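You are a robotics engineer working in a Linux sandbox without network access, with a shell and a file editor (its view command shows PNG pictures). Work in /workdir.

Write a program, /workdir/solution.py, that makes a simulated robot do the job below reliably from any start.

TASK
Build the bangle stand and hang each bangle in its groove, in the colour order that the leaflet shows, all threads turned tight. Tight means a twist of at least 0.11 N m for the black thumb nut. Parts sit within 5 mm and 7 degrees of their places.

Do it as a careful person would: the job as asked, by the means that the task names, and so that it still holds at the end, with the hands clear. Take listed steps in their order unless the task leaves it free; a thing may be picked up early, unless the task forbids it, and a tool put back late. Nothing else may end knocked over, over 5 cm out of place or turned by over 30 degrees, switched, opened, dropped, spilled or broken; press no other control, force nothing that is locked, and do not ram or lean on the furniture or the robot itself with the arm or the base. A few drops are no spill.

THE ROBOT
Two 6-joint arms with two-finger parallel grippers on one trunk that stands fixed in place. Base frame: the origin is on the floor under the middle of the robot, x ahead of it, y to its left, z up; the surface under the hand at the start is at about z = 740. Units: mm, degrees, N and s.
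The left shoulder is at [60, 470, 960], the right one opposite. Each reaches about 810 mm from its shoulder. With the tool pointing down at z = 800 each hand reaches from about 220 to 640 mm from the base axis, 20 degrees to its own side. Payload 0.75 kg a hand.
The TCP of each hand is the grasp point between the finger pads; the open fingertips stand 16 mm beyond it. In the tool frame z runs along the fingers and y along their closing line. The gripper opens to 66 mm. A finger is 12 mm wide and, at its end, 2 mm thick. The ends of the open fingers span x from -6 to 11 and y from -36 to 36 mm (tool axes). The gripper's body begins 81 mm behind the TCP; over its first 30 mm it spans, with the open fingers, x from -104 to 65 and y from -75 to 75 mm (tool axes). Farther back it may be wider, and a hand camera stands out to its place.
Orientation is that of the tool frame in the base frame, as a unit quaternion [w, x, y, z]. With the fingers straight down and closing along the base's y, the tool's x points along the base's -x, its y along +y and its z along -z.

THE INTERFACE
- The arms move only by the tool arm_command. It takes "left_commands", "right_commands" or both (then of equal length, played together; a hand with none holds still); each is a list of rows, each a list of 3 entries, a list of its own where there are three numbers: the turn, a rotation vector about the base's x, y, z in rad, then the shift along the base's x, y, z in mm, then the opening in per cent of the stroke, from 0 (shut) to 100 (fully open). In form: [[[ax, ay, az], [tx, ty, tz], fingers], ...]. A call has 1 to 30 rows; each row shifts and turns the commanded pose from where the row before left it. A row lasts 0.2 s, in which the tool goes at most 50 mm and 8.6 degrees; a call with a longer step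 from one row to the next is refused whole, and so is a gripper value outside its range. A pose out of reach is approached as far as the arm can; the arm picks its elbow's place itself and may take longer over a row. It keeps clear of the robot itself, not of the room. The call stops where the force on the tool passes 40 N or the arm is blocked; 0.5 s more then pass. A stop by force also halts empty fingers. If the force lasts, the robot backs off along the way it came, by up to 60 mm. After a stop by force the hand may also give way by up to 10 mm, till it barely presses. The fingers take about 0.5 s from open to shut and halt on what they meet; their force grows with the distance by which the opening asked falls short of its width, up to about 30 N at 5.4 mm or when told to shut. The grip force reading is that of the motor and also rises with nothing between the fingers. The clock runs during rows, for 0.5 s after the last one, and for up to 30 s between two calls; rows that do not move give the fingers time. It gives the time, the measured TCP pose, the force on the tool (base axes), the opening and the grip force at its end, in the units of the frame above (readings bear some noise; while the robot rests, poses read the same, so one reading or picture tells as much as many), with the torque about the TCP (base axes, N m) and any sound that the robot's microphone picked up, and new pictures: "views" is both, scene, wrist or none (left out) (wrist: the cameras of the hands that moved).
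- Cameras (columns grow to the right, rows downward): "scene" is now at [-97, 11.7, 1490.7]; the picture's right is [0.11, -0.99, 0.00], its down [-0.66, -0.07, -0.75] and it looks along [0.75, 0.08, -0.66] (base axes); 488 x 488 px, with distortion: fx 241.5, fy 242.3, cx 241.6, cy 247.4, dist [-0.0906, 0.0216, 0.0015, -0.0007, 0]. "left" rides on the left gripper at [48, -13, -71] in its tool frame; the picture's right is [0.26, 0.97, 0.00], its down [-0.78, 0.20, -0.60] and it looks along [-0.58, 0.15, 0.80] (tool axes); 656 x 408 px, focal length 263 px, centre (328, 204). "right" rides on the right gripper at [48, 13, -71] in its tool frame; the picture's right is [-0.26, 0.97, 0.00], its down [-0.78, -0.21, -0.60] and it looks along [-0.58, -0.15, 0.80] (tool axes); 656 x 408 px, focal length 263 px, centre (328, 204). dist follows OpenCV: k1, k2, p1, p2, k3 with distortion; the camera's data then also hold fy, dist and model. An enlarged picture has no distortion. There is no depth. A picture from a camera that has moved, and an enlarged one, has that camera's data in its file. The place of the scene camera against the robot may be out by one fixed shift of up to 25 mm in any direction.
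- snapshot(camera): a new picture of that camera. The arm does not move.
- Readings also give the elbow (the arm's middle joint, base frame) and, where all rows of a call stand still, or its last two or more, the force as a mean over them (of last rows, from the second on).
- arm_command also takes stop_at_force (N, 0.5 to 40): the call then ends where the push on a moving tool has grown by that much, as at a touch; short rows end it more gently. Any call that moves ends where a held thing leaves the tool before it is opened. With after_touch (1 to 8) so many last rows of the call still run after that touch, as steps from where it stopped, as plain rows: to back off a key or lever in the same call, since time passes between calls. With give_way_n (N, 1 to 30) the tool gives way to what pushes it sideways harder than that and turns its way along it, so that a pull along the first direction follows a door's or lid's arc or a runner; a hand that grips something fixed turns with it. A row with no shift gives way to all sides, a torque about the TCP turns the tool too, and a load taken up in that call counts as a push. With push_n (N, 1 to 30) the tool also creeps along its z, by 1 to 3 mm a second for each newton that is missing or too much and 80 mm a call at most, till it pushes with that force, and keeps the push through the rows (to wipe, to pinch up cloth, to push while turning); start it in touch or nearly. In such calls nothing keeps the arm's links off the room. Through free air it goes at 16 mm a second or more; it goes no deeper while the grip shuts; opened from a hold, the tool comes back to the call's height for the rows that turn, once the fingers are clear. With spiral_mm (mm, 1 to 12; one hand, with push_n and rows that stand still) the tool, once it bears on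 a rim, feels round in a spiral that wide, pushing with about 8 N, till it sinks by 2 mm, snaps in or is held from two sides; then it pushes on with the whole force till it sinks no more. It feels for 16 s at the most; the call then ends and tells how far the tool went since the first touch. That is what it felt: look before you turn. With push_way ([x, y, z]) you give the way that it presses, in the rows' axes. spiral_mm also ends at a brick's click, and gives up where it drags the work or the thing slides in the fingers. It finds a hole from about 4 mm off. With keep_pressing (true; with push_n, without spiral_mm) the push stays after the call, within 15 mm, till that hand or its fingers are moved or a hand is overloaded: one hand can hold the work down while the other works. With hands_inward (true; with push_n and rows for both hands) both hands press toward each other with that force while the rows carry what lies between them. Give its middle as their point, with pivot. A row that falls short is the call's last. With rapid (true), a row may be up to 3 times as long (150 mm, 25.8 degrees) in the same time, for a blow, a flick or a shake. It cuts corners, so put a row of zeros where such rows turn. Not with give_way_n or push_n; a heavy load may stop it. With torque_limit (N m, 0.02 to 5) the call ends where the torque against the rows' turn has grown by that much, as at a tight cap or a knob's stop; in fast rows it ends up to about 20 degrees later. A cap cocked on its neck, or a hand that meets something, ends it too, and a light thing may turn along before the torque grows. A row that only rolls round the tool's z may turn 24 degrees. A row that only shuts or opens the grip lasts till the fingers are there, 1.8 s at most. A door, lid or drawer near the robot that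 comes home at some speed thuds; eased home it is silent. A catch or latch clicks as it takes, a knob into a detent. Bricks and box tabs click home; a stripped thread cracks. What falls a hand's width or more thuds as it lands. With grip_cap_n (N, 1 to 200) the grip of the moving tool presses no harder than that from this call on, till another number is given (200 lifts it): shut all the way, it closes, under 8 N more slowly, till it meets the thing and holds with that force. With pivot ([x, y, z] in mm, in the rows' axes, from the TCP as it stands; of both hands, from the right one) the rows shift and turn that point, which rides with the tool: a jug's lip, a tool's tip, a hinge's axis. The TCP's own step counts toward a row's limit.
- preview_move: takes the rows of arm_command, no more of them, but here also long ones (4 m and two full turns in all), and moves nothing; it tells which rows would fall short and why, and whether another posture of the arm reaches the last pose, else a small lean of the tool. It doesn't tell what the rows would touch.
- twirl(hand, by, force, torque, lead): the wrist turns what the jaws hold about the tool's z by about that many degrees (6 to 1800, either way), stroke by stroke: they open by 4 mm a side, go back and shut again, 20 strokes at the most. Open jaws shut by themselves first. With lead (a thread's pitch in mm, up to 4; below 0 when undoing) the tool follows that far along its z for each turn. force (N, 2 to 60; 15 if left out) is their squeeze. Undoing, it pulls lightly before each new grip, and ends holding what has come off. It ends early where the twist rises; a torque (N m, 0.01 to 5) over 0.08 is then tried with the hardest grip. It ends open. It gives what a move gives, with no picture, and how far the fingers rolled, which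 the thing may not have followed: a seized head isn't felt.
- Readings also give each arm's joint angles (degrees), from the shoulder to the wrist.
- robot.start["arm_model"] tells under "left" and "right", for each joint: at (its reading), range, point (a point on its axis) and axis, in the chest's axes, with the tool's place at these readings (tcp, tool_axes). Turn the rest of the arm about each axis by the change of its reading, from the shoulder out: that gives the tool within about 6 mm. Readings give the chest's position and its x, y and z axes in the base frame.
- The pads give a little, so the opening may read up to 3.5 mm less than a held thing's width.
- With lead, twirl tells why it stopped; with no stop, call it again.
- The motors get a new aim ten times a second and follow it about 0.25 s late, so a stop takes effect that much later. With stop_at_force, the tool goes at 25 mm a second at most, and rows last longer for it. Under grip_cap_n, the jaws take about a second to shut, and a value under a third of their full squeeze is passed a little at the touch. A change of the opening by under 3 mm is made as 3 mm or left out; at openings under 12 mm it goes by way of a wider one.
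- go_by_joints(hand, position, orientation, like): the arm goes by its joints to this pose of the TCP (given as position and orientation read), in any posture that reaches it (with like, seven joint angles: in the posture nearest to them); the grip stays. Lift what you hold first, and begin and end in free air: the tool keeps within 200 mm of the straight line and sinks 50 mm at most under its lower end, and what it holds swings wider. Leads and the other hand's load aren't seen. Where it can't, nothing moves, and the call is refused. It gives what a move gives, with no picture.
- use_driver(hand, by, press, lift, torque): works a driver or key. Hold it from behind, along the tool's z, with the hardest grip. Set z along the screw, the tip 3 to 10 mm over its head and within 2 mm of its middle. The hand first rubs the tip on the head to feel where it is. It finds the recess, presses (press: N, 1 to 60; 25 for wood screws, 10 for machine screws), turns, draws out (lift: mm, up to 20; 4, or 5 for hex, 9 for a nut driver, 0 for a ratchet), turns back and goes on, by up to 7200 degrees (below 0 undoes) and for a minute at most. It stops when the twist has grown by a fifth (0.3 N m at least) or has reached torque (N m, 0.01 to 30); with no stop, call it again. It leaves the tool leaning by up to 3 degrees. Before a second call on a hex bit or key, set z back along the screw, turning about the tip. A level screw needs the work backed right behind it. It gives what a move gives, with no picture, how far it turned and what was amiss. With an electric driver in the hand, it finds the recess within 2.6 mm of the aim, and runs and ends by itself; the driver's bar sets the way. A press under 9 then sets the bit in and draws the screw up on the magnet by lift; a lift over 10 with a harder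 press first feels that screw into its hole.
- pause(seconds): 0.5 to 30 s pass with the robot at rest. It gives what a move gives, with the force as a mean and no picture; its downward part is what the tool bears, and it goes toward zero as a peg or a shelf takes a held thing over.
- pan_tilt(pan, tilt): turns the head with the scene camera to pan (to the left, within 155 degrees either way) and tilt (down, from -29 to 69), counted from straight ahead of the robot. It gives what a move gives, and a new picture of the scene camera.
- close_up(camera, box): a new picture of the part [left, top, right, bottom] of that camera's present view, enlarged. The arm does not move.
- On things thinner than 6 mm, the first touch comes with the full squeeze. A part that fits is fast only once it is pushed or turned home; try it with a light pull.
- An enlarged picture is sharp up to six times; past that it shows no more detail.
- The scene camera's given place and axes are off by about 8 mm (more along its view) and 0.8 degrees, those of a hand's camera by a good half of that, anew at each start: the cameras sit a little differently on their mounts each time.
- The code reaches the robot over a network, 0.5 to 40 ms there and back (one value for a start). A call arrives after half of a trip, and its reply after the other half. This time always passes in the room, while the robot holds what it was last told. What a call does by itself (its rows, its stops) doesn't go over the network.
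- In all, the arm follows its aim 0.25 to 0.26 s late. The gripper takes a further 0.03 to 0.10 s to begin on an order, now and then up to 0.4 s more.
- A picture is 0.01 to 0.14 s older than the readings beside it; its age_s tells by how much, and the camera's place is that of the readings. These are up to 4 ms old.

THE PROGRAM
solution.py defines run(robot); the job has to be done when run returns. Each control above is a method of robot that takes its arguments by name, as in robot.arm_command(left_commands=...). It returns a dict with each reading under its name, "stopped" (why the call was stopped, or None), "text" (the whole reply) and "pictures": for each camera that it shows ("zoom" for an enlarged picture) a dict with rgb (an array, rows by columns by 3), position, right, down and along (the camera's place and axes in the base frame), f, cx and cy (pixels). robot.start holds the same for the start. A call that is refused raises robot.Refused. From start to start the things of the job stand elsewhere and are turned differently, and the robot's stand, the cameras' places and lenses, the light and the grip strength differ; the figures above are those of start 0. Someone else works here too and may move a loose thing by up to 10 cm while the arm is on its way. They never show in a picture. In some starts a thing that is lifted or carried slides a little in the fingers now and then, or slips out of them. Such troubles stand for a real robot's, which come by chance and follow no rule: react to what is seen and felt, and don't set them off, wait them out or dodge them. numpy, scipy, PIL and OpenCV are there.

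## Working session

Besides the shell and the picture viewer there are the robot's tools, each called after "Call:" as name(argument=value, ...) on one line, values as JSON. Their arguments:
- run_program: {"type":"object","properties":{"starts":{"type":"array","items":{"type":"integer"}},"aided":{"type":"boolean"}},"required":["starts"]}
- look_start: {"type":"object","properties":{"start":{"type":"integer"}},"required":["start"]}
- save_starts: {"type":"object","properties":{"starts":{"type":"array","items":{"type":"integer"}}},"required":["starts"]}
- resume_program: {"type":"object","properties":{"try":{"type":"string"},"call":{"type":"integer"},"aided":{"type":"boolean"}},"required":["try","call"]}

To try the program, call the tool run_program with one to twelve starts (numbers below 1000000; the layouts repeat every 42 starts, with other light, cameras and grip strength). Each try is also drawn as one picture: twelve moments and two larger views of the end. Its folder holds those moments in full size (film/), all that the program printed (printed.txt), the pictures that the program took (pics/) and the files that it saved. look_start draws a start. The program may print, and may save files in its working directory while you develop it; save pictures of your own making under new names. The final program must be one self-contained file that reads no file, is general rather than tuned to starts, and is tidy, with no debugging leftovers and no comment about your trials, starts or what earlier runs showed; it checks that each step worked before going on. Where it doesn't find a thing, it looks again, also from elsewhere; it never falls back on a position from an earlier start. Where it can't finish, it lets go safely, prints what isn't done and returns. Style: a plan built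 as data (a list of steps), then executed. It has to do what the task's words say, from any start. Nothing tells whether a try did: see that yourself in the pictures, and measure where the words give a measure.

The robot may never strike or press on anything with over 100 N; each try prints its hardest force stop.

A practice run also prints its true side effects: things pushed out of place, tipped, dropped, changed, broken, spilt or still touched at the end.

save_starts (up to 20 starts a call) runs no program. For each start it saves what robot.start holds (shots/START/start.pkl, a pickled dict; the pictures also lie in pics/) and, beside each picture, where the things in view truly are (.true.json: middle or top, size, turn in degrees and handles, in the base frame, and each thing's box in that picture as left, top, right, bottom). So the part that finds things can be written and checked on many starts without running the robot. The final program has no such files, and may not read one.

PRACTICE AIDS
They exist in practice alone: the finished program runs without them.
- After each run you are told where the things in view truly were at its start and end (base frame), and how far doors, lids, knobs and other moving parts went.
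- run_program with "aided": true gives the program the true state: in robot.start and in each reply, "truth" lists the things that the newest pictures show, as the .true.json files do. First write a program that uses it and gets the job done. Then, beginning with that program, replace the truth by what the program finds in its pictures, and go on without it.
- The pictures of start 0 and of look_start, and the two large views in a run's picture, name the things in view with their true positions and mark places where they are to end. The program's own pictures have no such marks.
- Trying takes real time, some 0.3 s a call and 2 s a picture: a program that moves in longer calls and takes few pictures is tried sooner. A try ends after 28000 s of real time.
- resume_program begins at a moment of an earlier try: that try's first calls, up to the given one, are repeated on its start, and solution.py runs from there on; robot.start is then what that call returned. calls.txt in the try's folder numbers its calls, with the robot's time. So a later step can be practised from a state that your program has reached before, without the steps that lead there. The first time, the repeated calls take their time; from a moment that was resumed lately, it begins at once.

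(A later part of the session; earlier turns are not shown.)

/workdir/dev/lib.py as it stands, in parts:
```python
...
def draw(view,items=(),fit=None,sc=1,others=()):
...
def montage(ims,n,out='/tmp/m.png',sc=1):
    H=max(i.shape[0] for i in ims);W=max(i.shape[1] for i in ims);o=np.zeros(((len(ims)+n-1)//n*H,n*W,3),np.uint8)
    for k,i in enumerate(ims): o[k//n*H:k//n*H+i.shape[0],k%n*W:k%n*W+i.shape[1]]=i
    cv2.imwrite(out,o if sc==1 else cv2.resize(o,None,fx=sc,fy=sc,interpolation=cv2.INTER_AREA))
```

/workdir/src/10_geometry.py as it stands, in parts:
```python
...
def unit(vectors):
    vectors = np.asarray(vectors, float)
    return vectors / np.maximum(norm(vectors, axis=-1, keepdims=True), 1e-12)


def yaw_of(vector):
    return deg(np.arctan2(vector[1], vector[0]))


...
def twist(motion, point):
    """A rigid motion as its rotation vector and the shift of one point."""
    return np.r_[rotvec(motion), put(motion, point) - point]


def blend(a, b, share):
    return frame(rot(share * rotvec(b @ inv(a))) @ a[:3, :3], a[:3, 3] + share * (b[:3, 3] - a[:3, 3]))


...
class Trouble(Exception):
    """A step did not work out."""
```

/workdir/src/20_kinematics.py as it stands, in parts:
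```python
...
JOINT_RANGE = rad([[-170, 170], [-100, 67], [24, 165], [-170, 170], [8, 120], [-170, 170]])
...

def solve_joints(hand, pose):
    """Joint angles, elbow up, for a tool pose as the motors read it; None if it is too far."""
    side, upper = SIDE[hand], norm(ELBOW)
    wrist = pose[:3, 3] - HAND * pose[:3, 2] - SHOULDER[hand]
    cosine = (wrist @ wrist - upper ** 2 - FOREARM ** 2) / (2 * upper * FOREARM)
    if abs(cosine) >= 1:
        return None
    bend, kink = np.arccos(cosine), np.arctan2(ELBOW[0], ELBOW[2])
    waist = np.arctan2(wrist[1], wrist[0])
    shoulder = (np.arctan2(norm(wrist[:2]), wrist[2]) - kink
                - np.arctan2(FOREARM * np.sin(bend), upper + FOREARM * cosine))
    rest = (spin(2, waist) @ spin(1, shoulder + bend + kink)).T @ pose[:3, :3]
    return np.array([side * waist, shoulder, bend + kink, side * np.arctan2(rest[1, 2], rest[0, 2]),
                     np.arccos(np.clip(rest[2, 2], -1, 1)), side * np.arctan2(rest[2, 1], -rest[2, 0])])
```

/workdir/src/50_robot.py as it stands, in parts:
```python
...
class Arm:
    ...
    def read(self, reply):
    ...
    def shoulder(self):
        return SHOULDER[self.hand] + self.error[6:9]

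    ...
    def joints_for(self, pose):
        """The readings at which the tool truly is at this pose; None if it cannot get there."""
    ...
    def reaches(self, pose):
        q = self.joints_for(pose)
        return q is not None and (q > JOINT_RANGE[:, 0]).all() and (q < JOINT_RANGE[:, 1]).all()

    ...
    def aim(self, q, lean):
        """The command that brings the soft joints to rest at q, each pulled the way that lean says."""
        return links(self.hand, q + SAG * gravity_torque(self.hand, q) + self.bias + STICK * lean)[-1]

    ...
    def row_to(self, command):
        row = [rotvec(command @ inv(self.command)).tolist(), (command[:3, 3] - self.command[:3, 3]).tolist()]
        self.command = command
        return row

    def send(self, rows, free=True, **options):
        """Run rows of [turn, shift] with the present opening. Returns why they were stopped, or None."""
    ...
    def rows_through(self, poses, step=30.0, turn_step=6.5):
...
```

```bash
cd /workdir; cat src/50_robot.py src/60_bench.py; cat solution.py; cat dev/lib.py dev/rec.py dev/io_.py
```

```text
# --------------------------------------------------------- arms and cameras

STICK = rad([0.27, 0.62, 0.3, 0.15, 0.12, 0.3])      # the lag that it takes to move each joint
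SAG = rad([0, -0.18, -0.07, -0.8, -1.2, 0])          # the lag that each N m of gravity adds
STILL = [[0.0, 0.0, 0.0], [0.0, 0.0, 0.0]]
FULL_OPENING = 66.0


def window(camera, pose, points, margin):
    """The box of a camera's plain picture that holds these points, in the picture's own proportions."""
    local = put(inv(pose), points)
    flat = local[:, :2] / np.maximum(local[:, 2:], 1)
    k1, k2 = camera.get("dist", (0, 0))[:2]
    r2 = np.minimum((flat ** 2).sum(1, keepdims=True), 2)
    pixels = camera["f"] * flat * (1 + k1 * r2 + k2 * r2 ** 2) + [camera["cx"], camera["cy"]]
    size = np.array(camera["rgb"].shape[1::-1], float)
    low, high = np.clip(pixels.min(0), 0, size), np.clip(pixels.max(0), 0, size)
    pad = 2 * margin * camera["f"] / max(np.median(local[:, 2]), 30)
    half = size / 2 * np.clip(((high - low + pad) / size).max(), 1 / 6, 1)
    middle = np.clip((low + high) / 2, half, size - half)
    return [float(v) for v in np.r_[middle - half, middle + half]]


class Head:
    """The scene camera. It stays still and fixes the frame in which all places are told."""

    def __init__(self, robot):
        self.robot, self.camera = robot, robot.start["pictures"]["scene"]
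        self.pose, self.white = camera_pose(self.camera), white_point(self.camera["rgb"])

    def look(self, points, margin=25.0):
        reply = self.robot.close_up(camera="scene", box=window(self.camera, self.pose, points, margin))
        return View(reply["pictures"]["zoom"], self.pose, self.white)


class Arm:
    """One arm with its camera. Poses are true ones: the readings, corrected by what the camera has shown."""

    def __init__(self, robot, hand):
        self.robot, self.hand = robot, hand
        self.error, self.error_cov, self.sights = NO_ERROR.copy(), np.diag(ERROR_SD ** 2), []
        self.camera = robot.start["pictures"][hand]
        self.white = white_point(self.camera["rgb"])
        self.opening, self.lean, self.bias = FULL_OPENING, np.zeros(6), np.zeros(6)
        self.read(robot.start)
        self.mount = inv(self.reading) @ camera_pose(self.camera)
        self.command = self.reading

    def read(self, reply):
        self.reply = reply
        w, x, y, z = reply[self.hand + "_orientation"]
        self.q = rad(np.delete(reply[self.hand + "_joint angles"], 2))
        told = frame(Rotation.from_quat([x, y, z, w]).as_matrix(), reply[self.hand + "_position"])
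        self.reading = frame(blend(told, links(self.hand, self.q)[-1], 0.5)[:3, :3], told[:3, 3])
        self.width = reply[self.hand + "_width"]
        self.force = np.array(reply[self.hand + "_contact_force"])

    def corrected(self, q, reading, error=None):
        error = self.error if error is None else error
        return true_links(self.hand, q, error)[-1] @ inv(links(self.hand, q)[-1]) @ reading

    @property
    def pose(self):
        return self.corrected(self.q, self.reading)

    @property
    def shoulder(self):
        return SHOULDER[self.hand] + self.error[6:9]

    def true_mount(self, error=None):
        error = self.error if error is None else error
        return self.mount @ frame(rot(error[19:22]), error[22:25])

    def joints_for(self, pose):
        """The readings at which the tool truly is at this pose; None if it cannot get there."""
        reading = pose @ inv(self.corrected(self.q, self.reading)) @ self.reading
        reading[:3, 3] = pose[:3, 3] - self.error[6:9] - 10 * unit(pose[:3, 3] - self.shoulder)
        for _ in range(4):
            q = solve_joints(self.hand, reading)
            if q is None:
                return None
            reading = reading @ inv(true_links(self.hand, q, self.error)[-1]) @ pose
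        return solve_joints(self.hand, reading)

    def reaches(self, pose):
        q = self.joints_for(pose)
        return q is not None and (q > JOINT_RANGE[:, 0]).all() and (q < JOINT_RANGE[:, 1]).all()

    # The camera

    def look(self, points=None, margin=15.0):
        if points is None:
            picture = self.robot.snapshot(camera=self.hand)["pictures"][self.hand]
        else:
            box = window(self.camera, self.pose @ self.true_mount(), points, margin)
            picture = self.robot.close_up(camera=self.hand, box=box)["pictures"]["zoom"]
        reading = camera_pose(picture) @ inv(self.mount)
        view = View(picture, self.corrected(self.q, reading) @ self.true_mount(), self.white)
        view.reading = (self.q, reading)
        return view

    def camera_slopes(self, q, reading, error):
        """The camera's pose, and its twist about its own place for a unit of each error."""
        camera = self.corrected(q, reading, error) @ self.true_mount(error)
        frames, eye = true_links(self.hand, q, error), camera[:3, 3]
        axes, points = joint_axes(self.hand, frames)
        joints = np.c_[axes, np.cross(axes, eye - points)]
        base = np.c_[np.eye(3), np.cross(np.eye(3), eye - frames[0][:3, 3])]
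        slides = [np.r_[0, 0, 0, way] for way in (EX, EY, EZ, frames[1][:3, 2], frames[2][:3, 2], frames[4][:3, 2])]
        sags = joints[1:] * gravity_torque(self.hand, q)[1:, None]
        return camera, np.vstack([joints, slides[:3], base[:2], slides[3:], sags,
                                  np.kron(np.eye(2), camera[:3, :3].T)]).T

    def sight(self, view, shape, pose, others=()):
        """Learn the arm's errors from a view of a shape whose pose is known. Returns whether it was seen."""
        noise = spread(0.06, 0.35)
        _, slopes = self.camera_slopes(*view.reading, self.error)
        prior = slopes @ self.error_cov @ slopes.T + noise
        doubt = view.f * np.sqrt(np.trace(prior[:3, :3]) + np.trace(prior[3:, 3:]) / 200 ** 2)
        start = slide_onto(shape, pose, view, min(90, 2.5 * doubt)) if doubt > 6 else pose
        fit = Fit(shape, start, [view], 2 * prior, view.eye, (24, 12, 6, 4, 3) if doubt > 6 else (10, 5, 3), others)
        if fit.count < 60 or fit.share < 0.45:
            return False
        view.pose = pose @ inv(fit.pose) @ view.pose
        turn = np.kron(np.eye(2), (pose @ inv(fit.pose))[:3, :3])
        info = turn @ fit.info @ turn.T
        self.sights.append((*view.reading, view.pose, info @ np.linalg.inv(np.eye(6) + noise @ info)))
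        self.calibrate()
        return True

    def calibrate(self):
        for _ in range(3):
            total, push = np.diag(ERROR_SD ** -2), -self.error / ERROR_SD ** 2
            for q, reading, measured, info in self.sights:
                camera, slopes = self.camera_slopes(q, reading, self.error)
                miss = twist(measured @ inv(camera), camera[:3, 3])
                weight = info / max(1.0, np.sqrt(abs(miss @ info @ miss) / 16))
                total, push = total + slopes.T @ weight @ slopes, push + slopes.T @ weight @ miss
            self.error = self.error + np.linalg.solve(total, push)
        self.error_cov = np.linalg.inv(total)

    # Motion

    def aim(self, q, lean):
        """The command that brings the soft joints to rest at q, each pulled the way that lean says."""
        return links(self.hand, q + SAG * gravity_torque(self.hand, q) + self.bias + STICK * lean)[-1]

    def lag(self):
        aimed = solve_joints(self.hand, self.command)
        return np.zeros(6) if aimed is None else aimed - self.q - SAG * gravity_torque(self.hand, self.q)

    def row_to(self, command):
        row = [rotvec(command @ inv(self.command)).tolist(), (command[:3, 3] - self.command[:3, 3]).tolist()]
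        self.command = command
        return row

    def send(self, rows, free=True, **options):
        """Run rows of [turn, shift] with the present opening. Returns why they were stopped, or None."""
        before, share = self.q, 100 * self.opening / FULL_OPENING
        for first in range(0, len(rows), 30):
            commands = [row + [share] for row in rows[first:first + 30]]
            self.read(self.robot.arm_command(**{self.hand + "_commands": commands}, **options))
            if self.reply["stopped"] or "push_n" in options:
                self.command = self.aim(self.q, 0)
                return self.reply["stopped"]
        if free:
            moved = np.abs(self.q - before) > rad(0.15)
            self.bias += 0.6 * moved * (self.lag() - STICK * self.lean - self.bias)
        return None

    def rows_through(self, poses, step=30.0, turn_step=6.5):
        rows, here, q = [], self.pose, self.q
        for pose in poses:
            gap = twist(pose @ inv(here), here[:3, 3])
            count = int(max(norm(gap[3:]) / step, deg(norm(gap[:3])) / turn_step)) + 1
            for i in range(1, count + 1):
                ahead = self.joints_for(blend(here, pose, i / count))
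                if ahead is None:
                    raise Trouble(f"the {self.hand} arm cannot reach {pose[:3, 3].round()}")
                self.lean = np.clip((ahead - q) / rad(0.12), -1, 1)
                start, command, q = self.command, self.aim(ahead, self.lean), ahead
                gap = twist(command @ inv(start), start[:3, 3])
                parts = int(max(norm(gap[3:]) / 49, deg(norm(gap[:3])) / 8.5)) + 1
                rows += [self.row_to(blend(start, command, k / parts)) for k in range(1, parts + 1)]
            here = pose
        return rows

    def move(self, *poses, step=30.0, turn_step=6.5, free=True):
        command = self.command
        try:
            rows = self.rows_through(poses, step, turn_step)
        except Trouble:
            self.command = command
            raise
        stopped = self.send(rows, free)
        if stopped:
            raise Trouble(f"the {self.hand} arm was stopped: {stopped}")

    def jump(self, pose):
        """Go by the joints; this also tells exactly what the command is."""
        self.bias[:] = 0
        self.command = self.aim(self.joints_for(pose), 0)
        x, y, z, w = Rotation.from_matrix(self.command[:3, :3]).as_quat()
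        self.read(self.robot.go_by_joints(hand=self.hand, position=self.command[:3, 3].tolist(),
                                          orientation=[w, x, y, z]))

    def settle(self, pose, point=None, within=0.8, turn_within=0.8, tries=8, weights=(1, 1, 1)):
        """Nudge the sticking joints till a point that rides with the tool is where it is at this pose."""
        local = np.zeros(3) if point is None else put(inv(pose), point)
        for attempt in range(tries + 1):
            here = self.pose
            miss = twist(pose @ inv(here), put(here, local))
            good = norm(miss[3:] * weights) < within and deg(norm(miss[:3])) < turn_within
            if good or attempt == tries:
                return good
            axes, points = joint_axes(self.hand, true_links(self.hand, self.q, self.error))
            slopes = np.c_[axes, np.cross(axes, put(here, local) - points)].T
            scale = np.r_[np.full(3, 1 / rad(turn_within)), np.array(weights) / within * 1.5]
            slopes, miss, best = slopes * scale[:, None], miss * scale, (np.inf, None)
            for choice in range(1, 64):
                used = (choice >> np.arange(6)) & 1 == 1
                change = np.zeros(6)
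                change[used] = np.linalg.solve(slopes[:, used].T @ slopes[:, used] + np.eye(used.sum()) / rad(3) ** 2,
                                               slopes[:, used].T @ miss)
                cost = norm(slopes @ change - miss) ** 2 + norm(slopes[:, used] * rad(0.1)) ** 2
                best = min(best, (cost, change), key=lambda item: item[0])
            change, before = best[1], self.q
            self.lean = np.sign(change)
            self.send([self.row_to(self.aim(self.q + change, self.lean))])
            self.bias += (np.abs(self.q - before) < rad(0.05)) * np.clip(change, -rad(0.15), rad(0.15))

    def grip(self, opening, force=None):
        self.opening = float(np.clip(opening, 0, FULL_OPENING))
        self.send([STILL], free=False, **({} if force is None else {"grip_cap_n": force}))
        return self.width


# --------------------------------------------------------------- the bench

PARK = {"left": tool_pose([290, 440, 1060]), "right": tool_pose([290, -430, 1060])}
ON_TABLE = spread([0.02, 0.02, 6], [15, 15, 0.05])


def best_match(score, template, angles):
    """Where and at which angle a template fits a map best: (match, pixel, angle)."""
    middle, best = (template.shape[1] / 2 - 0.5, template.shape[0] / 2 - 0.5), (-np.inf,)
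    for angle in angles:
        turned = cv2.warpAffine(template, cv2.getRotationMatrix2D(middle, -angle, 1), template.shape[::-1])
        _, top, _, pixel = cv2.minMaxLoc(cv2.filter2D(score, -1, turned, borderType=cv2.BORDER_CONSTANT))
        best = max(best, (top / np.abs(template).sum(), pixel, angle))
    return best


def plate_template(half, band, step):
    reach = int((norm(half) + band) / step) + 1
    y, x = np.abs(np.mgrid[-reach:reach + 1, -reach:reach + 1] * step)
    beyond = np.maximum(x - half[0], y - half[1])
    return np.where(beyond < 0, 1.0, np.where(beyond < band, -1.0, 0.0)).astype(np.float32)


class Bench:
    """The robot and what it knows of the things on the table."""

    def __init__(self, robot):
        self.robot, self.head = robot, Head(robot)
        self.left, self.right = Arm(robot, "left"), Arm(robot, "right")
        self.foot, self.placed = None, {}

    def overview(self):
        view = self.head.look(np.array([[x, y, TABLE] for x in (250, 750) for y in (-520, 520)]), 0)
        return view

    def search_foot(self):
        """The foot's rough pose, from a view of the whole table."""
        half, step, middle = np.array([330, 400]), 4.0, np.array([500, 0, FOOT_TOP - 6])
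        colour, valid = self.overview().plan(level(middle), half, step)
        score = (np.where(is_wood(colour), 1.0, -1.0) * valid).astype(np.float32)
        match, pixel, angle = best_match(score, plate_template([122, 82], 24, step), range(0, 180, 4))
        if match < 0.4:
            raise Trouble("the foot is not in sight")
        return level(np.r_[middle[:2] - half + step * np.array(pixel), FOOT_TOP], angle)

    def slot_forward(self, pose, view):
        """Of the two ways round that the foot can lie, the one with the holes where it is dark."""
        spots = [[x, 0, 0] for x in HOLE_X.values()] + [[SLOT_X, y, 0] for y in (-24, 0, 24)]
        options = [pose, pose @ level([0, 0, 0], 180)]
        return min(options, key=lambda p: view.colours(view.project(put(p, spots))).mean())

    def fix_head(self):
        """Find the foot, and correct the head's height and tilt so that it lies level on the table."""
        rough = self.search_foot()
        view = self.head.look(put(rough, FOOT.corners), 30)
        pose = slide_onto(FOOT, rough, view, 30)
        pose = Fit(FOOT, pose, [view], spread([1, 1, 4], 20), reaches=(24, 12, 6)).pose
        fit = Fit(FOOT, self.slot_forward(pose, view), [view], spread([1, 1, 4], 20), reaches=(8, 4, 3, 3))
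        if fit.share < 0.7:
            raise Trouble("the foot is not seen clearly")
        upright = turn_about(view.eye, np.cross(fit.pose[:3, 2], EZ))
        correction = shift(z=FOOT_TOP - (upright @ fit.pose)[2, 3]) @ upright
        self.head.pose = correction @ self.head.pose
        self.foot = level((correction @ fit.pose)[:3, 3], yaw_of((correction @ fit.pose)[:3, 0]))

    def calibration_poses(self, arm):
        """Poses in which the hand camera sees the foot, with the joints as different as may be."""
        toward, poses = yaw_of(self.foot[:3, 3] - arm.shoulder), []
        for swing, tilt, height in ((0, 0, 1010), (-65, 12, 960), (-50, -22, 930), (0, 30, 900),
                                    (55, -20, 960), (70, 20, 990), (20, -10, 900)):
            for extra in range(0, 200, 10):
                pose = tool_pose([0, 0, height], toward + swing, tilt)
                eye, sight = put(pose, arm.mount[:3, 3]), pose[:3, :3] @ unit([-0.33, 0, 1])
                pose[:2, 3] = (self.foot[:3, 3] - eye - sight * (FOOT_TOP - eye[2]) / sight[2]
                               - extra * heading(toward))[:2]
                if arm.reaches(frame(None, 15 * heading(toward)) @ pose):
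                    poses.append(pose)
                    break
        return poses

    def calibrate(self, arm):
        for pose in self.calibration_poses(arm):
            arm.move(pose)
            arm.sight(arm.look(), FOOT, self.foot)
        if len(arm.sights) < 4:
            raise Trouble(f"the {arm.hand} camera does not see the foot")


import sys,pickle; sys.path.insert(0,'/workdir/dev')
from lib import *
from rec import Rec
def run(robot):
    rb=Rec(robot)
    try: main(rb)
    finally: rb.save()
def main(rb):
    b=Bench(rb);V={}
    for a in(b.left,b.right): a.jump(PARK[a.hand])
    b.fix_head();print('foot',b.foot[:3,3],yaw_of(b.foot[:3,0]),b.head.pose[:3,3])
    for a in(b.left,b.right):
        b.calibrate(a);a.move(PARK[a.hand]);e=a.error
        print(a.hand,len(a.sights),deg(e[:6]),e[6:9],deg(e[9:11]),e[11:14],deg(e[14:22]),e[22:])
        for q,r,m,i in a.sights: c=a.camera_slopes(q,r,e)[0];t=twist(m@inv(c),c[:3,3]);print('   ',deg(t[:3]),t[3:])
    off=b.foot[:3,3]-[459,92,764]
    def aim(a,P,yaw,tilt,dist):
        M=tool_pose([0,0,0],yaw,tilt);C=M@a.mount;M[:3,3]=np.array(P)+off-C[:3,3]-dist*(M[:3,:3]@unit([-.36,0,1]));return M
    def shot(n,a,P,r): 
        v=a.look(np.array([np.array(P)+off]),r);V[n]=v
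    L,R=b.left,b.right
    for i,x in enumerate((-64,96)):
        P=put(b.foot,[x-15*(i==0),0,0])-off;L.move(aim(L,P,0 if i==0 else 3,-5,190));shot(f'hole{i}',L,P,40)
    rng=np.random.default_rng(0)
    for i in range(10):
        M=tool_pose([430,120,880]+rng.uniform(-15,15,3),-45,10);L.move(M);e0=twist(M@inv(L.pose),L.pose[:3,3])[3:];n=len(rb.log)
        ok=L.settle(M,M[:3,3]-[0,0,80],within=.6,weights=(1,1,.5),tries=12);print('settle',e0,ok,len(rb.log)-n)
    L.move(tool_pose([400,250,1000],0,20))
    L.move(aim(L,[543,356,850],-12,35,260));shot('posts',L,[543,356,850],120);shot('posttop',L,[543,356,925],40);shot('short',L,[528,290,815],45)
    L.move(tool_pose([380,330,980],-12,0),aim(L,[410,384,764],-12,-12,220));shot('roll',L,[410,384,764],80);shot('hub',L,[410,384,764],30);shot('roll2',L,[482,319,764],60)
    L.move(aim(L,[410,384,764],-12,20,220));shot('rollb',L,[410,384,764],80)
    L.move(PARK['left'])
    R.move(aim(R,[526,-270,770],10,15,200));shot('sign',R,[526,-270,770],45);shot('nut',R,[508,-215,755],25)
    R.move(aim(R,[526,-270,770],70,0,200));shot('signb',R,[526,-270,770],45);shot('nutb',R,[508,-215,755],25)
    R.move(aim(R,[412,-141,777],10,-10,200));shot('blue',R,[412,-141,777],45);shot('nutc',R,[400,-105,750],25)
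    R.move(aim(R,[349,-322,777],80,25,200));shot('yellow',R,[349,-322,777],45)
    R.move(aim(R,[390,-230,777],10,-15,300));shot('tray',R,[420,-230,750],170)
    # the fingers
    R.move(aim(R,[380,20,950],75,40,230));L.grip(30)
    for i,y in enumerate((-15,-105)):
        L.move(tool_pose([380,20,930]+off,y,0));shot(f'fing{i}',R,L.pose[:3,3]-off+[0,0,25],55);V[f'fing{i}'].other=L.pose;V[f'fing{i}'].width=L.width
        shot(f'body{i}',R,L.pose[:3,3]-off+[0,0,80],150);V[f'body{i}'].other=L.pose
        V[f'sfing{i}']=b.head.look(np.array([L.pose[:3,3]+[0,0,60]]),100);V[f'sfing{i}'].other=L.pose
    for w in(66,30,12): L.grip(w);V[f'own{w}']=L.look();V[f'own{w}'].other=L.pose;V[f'own{w}'].width=L.width
    pickle.dump((V,b.foot,off,{a.hand:(a.error,a.error_cov,a.sights) for a in(L,R)},b.head.pose),open('views.pkl','wb'))
"dev: the library as a module"
import glob
for _f in sorted(glob.glob('/workdir/src/*.py')): exec(compile(open(_f).read(),_f,'exec'))
np.set_printoptions(precision=2,suppress=True,linewidth=170)
def draw(view,items=(),fit=None,sc=1,others=()):
    im=cv2.resize(np.clip(view.image,0,255).astype(np.uint8)[...,::-1],None,fx=sc,fy=sc,interpolation=cv2.INTER_CUBIC)
    def dot(u,c):
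        u=(u+.5)*sc-.5
        if np.abs(u).max()<5000: cv2.circle(im,(int(round(u[0]*8)),int(round(u[1]*8))),5,c,-1,cv2.LINE_AA,3)
    for shape,pose in items:
        for r in visible_edges(shape,pose,view,others,0): dot(view.project(put(pose,r[:3])),(0,0,255))
    if fit is not None:
        for s in fit.seen:
            if s[0] is view:
                for u in s[2]: dot(u,(0,255,0))
    return im
def montage(ims,n,out='/tmp/m.png',sc=1):
    H=max(i.shape[0] for i in ims);W=max(i.shape[1] for i in ims);o=np.zeros(((len(ims)+n-1)//n*H,n*W,3),np.uint8)
    for k,i in enumerate(ims): o[k//n*H:k//n*H+i.shape[0],k%n*W:k%n*W+i.shape[1]]=i
    cv2.imwrite(out,o if sc==1 else cv2.resize(o,None,fx=sc,fy=sc,interpolation=cv2.INTER_AREA))
import pickle,numpy as np
class Rec:
    "logs every call"
    def __init__(s,robot):
        s._r=robot;s.log=[('start',{},s._strip(robot.start))];s.start=robot.start;s.Refused=robot.Refused
    def _strip(s,r):
        o={k:v for k,v in r.items() if k!='pictures'}
        o['pictures']={c:{k:v for k,v in p.items() if k!='rgb'} for c,p in r.get('pictures',{}).items()}
        return o
    def __getattr__(s,n):
        f=getattr(s._r,n)
        def g(**k):
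            r=f(**k);s.log.append((n,k,s._strip(r)));return r
        return g
    def save(s): pickle.dump(s.log,open('log.pkl','wb'))
import json,pickle,glob,os,numpy as np,cv2
def loadpic(f):
    p=json.load(open(f[:-4]+'.json'))
    p={k:(np.array(v) if isinstance(v,list) else v) for k,v in p.items()}
    p['rgb']=cv2.imread(f)[...,::-1].copy();p['file']=f
    return p
def loadrun(d):
    L=pickle.load(open(d+'/log.pkl','rb'))
    files=sorted(glob.glob(d+'/pics/*.png'),key=lambda f:int(os.path.basename(f).split('_')[0]))
    by={}
    for f in files: by.setdefault(f[:-4].split('_')[-1],[]).append(f)
    for n,k,r in L:
        for c,p in r['pictures'].items():
            if by.get(c): p['file']=by[c].pop(0)
    return L
def rgb(p):
    if 'rgb' not in p: p['rgb']=cv2.imread(p['file'])[...,::-1].copy()
    return p
```

View /workdir/start0/pics/000_scene.png

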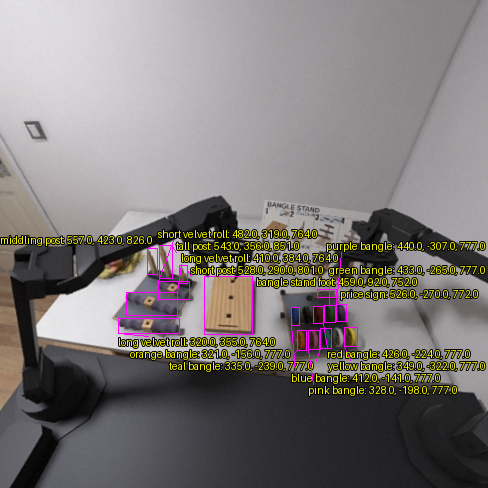

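```bash
cd /workdir; ls runs/004_start0/pics runs/009_start0; cat runs/009_start0/printed.txt | tail -20; cat /tmp/mont.py
```

```text
runs/004_start0/pics:
000_left.json
000_left.png
000_right.json
000_right.png
000_scene.json
000_scene.png
001_scene.json
001_scene.png
002_zoom.json
002_zoom.png
003_zoom.json
003_zoom.png
004_zoom.json
004_zoom.png
005_zoom.json
005_zoom.png
006_zoom.json
006_zoom.png
007_zoom.json
007_zoom.png
008_zoom.json
008_zoom.png
009_zoom.json
009_zoom.png

runs/009_start0:
calls.txt
film
film.png
log.pkl
pics
printed.txt
solution.py
foot [444.42 100.2  764.  ] 2.8096668776065776 [ -97.     11.7  1505.54]
Traceback (most recent call last):
  File "solution.py", line 6, in run
    try: main(rb)
         ~~~~^^^^
  File "solution.py", line 13, in main
    b.calibrate(a);a.move(PARK[a.hand]);e=a.error
    ~~~~~~~~~~~^^^
  File "/workdir/src/60_bench.py", line 83, in calibrate
    arm.move(pose)
    ~~~~~~~~^^^^^^
  File "/workdir/src/50_robot.py", line 192, in move
    rows = self.rows_through(poses, step, turn_step)
  File "/workdir/src/50_robot.py", line 180, in rows_through
    raise Trouble(f"the {self.hand} arm cannot reach {pose[:3, 3].round()}")
lib.Trouble: the left arm cannot reach [452. 111. 900.]
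import sys,cv2,numpy as np
out=sys.argv[1]; n=int(sys.argv[2]); sc=float(sys.argv[3]); fs=sys.argv[4:]
ims=[cv2.imread(f) for f in fs]
ims=[cv2.resize(i,None,fx=sc,fy=sc,interpolation=cv2.INTER_CUBIC if sc>1 else cv2.INTER_AREA) for i in ims]
H=max(i.shape[0] for i in ims);W=max(i.shape[1] for i in ims)
R=(len(ims)+n-1)//n
o=np.zeros((R*H,n*W,3),np.uint8)
for k,i in enumerate(ims):
    cv2.putText(i,fs[k].split('/')[-1][:-4],(3,14),0,0.45,(0,255,255),1)
    o[k//n*H:k//n*H+i.shape[0],k%n*W:k%n*W+i.shape[1]]=i
cv2.imwrite(out,o)
```

```bash
cd /workdir; python - <<'E'
import re
s=open('src/50_robot.py').read()
s=s.replace('''    def rows_through(self, poses, step=30.0, turn_step=6.5):
        rows, here, q = [], self.pose, self.q
        for pose in poses:
            gap = twist(pose @ inv(here), here[:3, 3])
            count = int(max(norm(gap[3:]) / step, deg(norm(gap[:3])) / turn_step)) + 1
            for i in range(1, count + 1):
                ahead = self.joints_for(blend(here, pose, i / count))
                if ahead is None:
                    raise Trouble(f"the {self.hand} arm cannot reach {pose[:3, 3].round()}")
                self.lean = np.clip((ahead - q) / rad(0.12), -1, 1)
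                start, command, q = self.command, self.aim(ahead, self.lean), ahead
                gap = twist(command @ inv(start), start[:3, 3])
                parts = int(max(norm(gap[3:]) / 49, deg(norm(gap[:3])) / 8.5)) + 1
                rows += [self.row_to(blend(start, command, k / parts)) for k in range(1, parts + 1)]
            here = pose
        return rows

    def move(self, *poses, step=30.0, turn_step=6.5, free=True):
        command = self.command
        try:
            rows = self.rows_through(poses, step, turn_step)
        except Trouble:
            self.command = command
            raise
        stopped = self.send(rows, free)
''','''    def path_through(self, poses, step=30.0, turn_step=6.5):
        """Joint angles along straight lines; where a line leaves the arm's reach, the joints turn evenly instead."""
        path, here = [self.q], self.pose
        for pose in poses:
            gap = twist(pose @ inv(here), here[:3, 3])
            count = int(max(norm(gap[3:]) / step, deg(norm(gap[:3])) / turn_step)) + 1
            leg = [self.joints_for(blend(here, pose, i / count)) for i in range(1, count + 1)]
            if leg[-1] is None:
                raise Trouble(f"the {self.hand} arm cannot reach {pose[:3, 3].round()}")
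            if not all(within_range(q) for q in leg[:-1]) or np.abs(np.diff([path[-1]] + leg, axis=0)).max() > rad(25):
                leg = list(np.linspace(path[-1], leg[-1], count + 1)[1:])
            path, here = path + leg, pose
        return path

    def rows_along(self, path):
        rows = []
        for behind, ahead in zip(path, path[1:]):
            self.lean = np.clip((ahead - behind) / rad(0.12), -1, 1)
            start, command = self.command, self.aim(ahead, self.lean)
            gap = twist(command @ inv(start), start[:3, 3])
            parts = int(max(norm(gap[3:]) / 49, deg(norm(gap[:3])) / 8.5)) + 1
            rows += [self.row_to(blend(start, command, k / parts)) for k in range(1, parts + 1)]
        return rows

    def move(self, *poses, step=30.0, turn_step=6.5, free=True):
        stopped = self.send(self.rows_along(self.path_through(poses, step, turn_step)), free)
''')
s=s.replace('''        q = self.joints_for(pose)
        return q is not None and (q > JOINT_RANGE[:, 0]).all() and (q < JOINT_RANGE[:, 1]).all()
''','''        return within_range(self.joints_for(pose))
''')
open('src/50_robot.py','w').write(s)
s=open('src/20_kinematics.py').read()
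s=s.replace('''def solve_joints(''','''def within_range(q):
    return q is not None and (q > JOINT_RANGE[:, 0]).all() and (q < JOINT_RANGE[:, 1]).all()


def solve_joints(''')
open('src/20_kinematics.py','w').write(s)
s=open('src/60_bench.py').read()
s=s.replace('''        toward, poses = yaw_of(self.foot[:3, 3] - arm.shoulder), []
''','''        toward = yaw_of(self.foot[:3, 3] - arm.shoulder)
''').replace('''                    poses.append(pose)
                    break
        return poses
''','''                    yield pose
                    break
''')
open('src/60_bench.py','w').write(s)
s=open('solution.py').read()
s=s.replace('''M[:3,3]=np.array(P)+off-C[:3,3]-dist*(M[:3,:3]@unit([-.36,0,1]));return M''','''M[:3,3]=np.array(P)+off-C[:3,3]-dist*(M[:3,:3]@unit([-.36,0,1]))
        while not a.reaches(M): M[:2,3]-=5*unit(M[:2,3]-a.shoulder[:2])
        return M''')
open('solution.py','w').write(s)
E
```

```text
(no output)
```

Call:
run_program(starts=[0])

```text
start 0: the program ran to its end; ended at 158 s after 169 calls; force stops 0; side effects: none; picture: runs/010_start0/film.png
truly, at the start (base frame, mm): bangle stand foot middle [459.0, 92.0, 752.0], turned -87.0 degrees; price sign middle [526.0, -270.0, 772.0], turned -80.0 degrees; short post middle [528.0, 290.0, 801.0], turned -102.0 degrees; long velvet roll middle [320.0, 355.0, 764.0], turned 91.0 degrees; red bangle middle [426.0, -224.0, 777.0], turned -80.0 degrees; orange bangle middle [321.0, -156.0, 777.0], turned -80.0 degrees; yellow bangle middle [349.0, -322.0, 777.0], turned -80.0 degrees; green bangle middle [433.0, -265.0, 777.0], turned -80.0 degrees; middling post middle [557.0, 423.0, 826.0], turned -102.0 degrees; long velvet roll middle [410.0, 384.0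, 764.0], turned -102.0 degrees; teal bangle middle [335.0, -239.0, 777.0], turned -80.0 degrees; blue bangle middle [412.0, -141.0, 777.0], turned -80.0 degrees; purple bangle middle [440.0, -307.0, 777.0], turned -80.0 degrees; pink bangle middle [328.0, -198.0, 777.0], turned -80.0 degrees; tall post middle [543.0, 356.0, 851.0], turned -102.0 degrees; short velvet roll middle [482.0, 319.0, 764.0], turned -108.0 degrees
truly, at the end (base frame, mm): bangle stand foot middle [459.0, 92.0, 752.0], turned -87.0 degrees; price sign middle [526.0, -270.0, 772.0], turned -80.0 degrees; short post middle [528.0, 290.0, 801.0], turned -102.0 degrees; long velvet roll middle [320.0, 355.0, 764.0], turned 91.0 degrees; red bangle middle [426.0, -224.0, 777.0], turned -80.0 degrees; orange bangle middle [321.0, -156.0, 777.0], turned -80.0 degrees; yellow bangle middle [349.0, -322.0, 777.0], turned -80.0 degrees; green bangle middle [433.0, -265.0, 777.0], turned -80.0 degrees; middling post middle [557.0, 423.0, 826.0], turned -102.0 degrees; long velvet roll middle [410.0, 384.0, 764.0], turned -102.0 degrees; teal bangle middle [335.0, -239.0, 777.0], turned -80.0 degrees; blue bangle middle [412.0, -141.0, 777.0], turned -80.0 degrees; purple bangle middle [440.0, -307.0, 777.0], turned -80.0 degrees; pink bangle middle [328.0, -198.0, 777.0], turned -80.0 degrees; tall post middle [543.0, 356.0, 851.0], turned -102.0 degrees; short velvet roll middle [482.0, 319.0, 764.0], turned -108.0 degrees
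foot [444.41 100.25 764.  ] 2.8109061645142197 [ -97.     11.7  1505.54]
left 7 [ 1.45 -0.24 -0.87 -4.06 -0.29  1.17] [-20.99   8.52  -0.06] [0.11 0.71] [ 0.92  0.8  -1.25] [-0.01 -0.01  0.13  0.16 -0.    0.03  0.06  0.04] [-0.94  1.16 -2.67]
    [-0.04  0.14 -0.04] [1.2  0.74 0.47]
    [0.01 0.01 0.01] [-0.14 -0.02  0.16]
    [-0.08 -0.01 -0.02] [-0.    0.42 -0.14]
    [ 0.1  -0.01 -0.04] [-0.39 -0.21  0.42]
    [-0.02  0.08 -0.01] [ 0.63 -0.01 -0.04]
    [0.01 0.05 0.05] [ 0.08 -0.27  0.06]
    [ 0.02 -0.01  0.03] [-0.2  -0.12  0.15]
right 5 [-0.45 -0.33 -0.31  1.01  0.82  1.75] [-18.2    7.1   -2.32] [0.09 0.14] [3.11 1.4  0.26] [ 0.01 -0.02  0.08  0.   -0.    0.31 -0.29 -0.13] [-2.12 -2.73 -1.34]
    [-0.12 -0.13 -0.1 ] [-1.35  0.32  0.52]
    [-0.06 -0.06  0.06] [-0.16  0.26 -0.2 ]
    [-0.04  0.06 -0.01] [0.36 0.02 0.33]
    [ 0.02 -0.05 -0.06] [-0.47 -0.07 -0.3 ]
    [0.07 0.03 0.05] [ 0.1   0.04 -0.29]
settle [ 1.12 -3.88  2.97] False 12
settle [-4.32  1.34 -1.18] True 10
settle [ 1.21 -3.02 -1.17] False 12
settle [ 0.94  0.94 -2.17] True 6
settle [ 2.28 -0.55 -1.57] True 3
settle [-1.81  1.02 -0.65] False 12
settle [-0.48  0.83 -0.98] True 9
settle [-1.64  0.32 -1.57] True 2
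settle [-0.26 -4.56 -0.15] False 12
settle [ 0.67 -0.63  4.35] True 6
```

```bash
cd /workdir; cat > /tmp/a.py <<'E'
import sys,pickle; sys.path.insert(0,'/workdir/dev')
from lib import *
V,foot,off,cal,hp=pickle.load(open('runs/010_start0/views.pkl','rb'))
print(list(V))
montage([draw(V[k]) for k in('hole0','hole1','posts','posttop','short','roll')],2,'/tmp/m1.png')
montage([draw(V[k]) for k in('hub','roll2','rollb','sign','nut','signb')],2,'/tmp/m2.png')
montage([draw(V[k]) for k in('nutb','blue','nutc','yellow','tray','own66')],2,'/tmp/m3.png')
montage([draw(V[k]) for k in('fing0','fing1','body0','body1','own30','own12')],2,'/tmp/m4.png')
E
python /tmp/a.py
```

```text
['hole0', 'hole1', 'posts', 'posttop', 'short', 'roll', 'hub', 'roll2', 'rollb', 'sign', 'nut', 'signb', 'nutb', 'blue', 'nutc', 'yellow', 'tray', 'fing0', 'body0', 'sfing0', 'fing1', 'body1', 'sfing1', 'own66', 'own30', 'own12']
```

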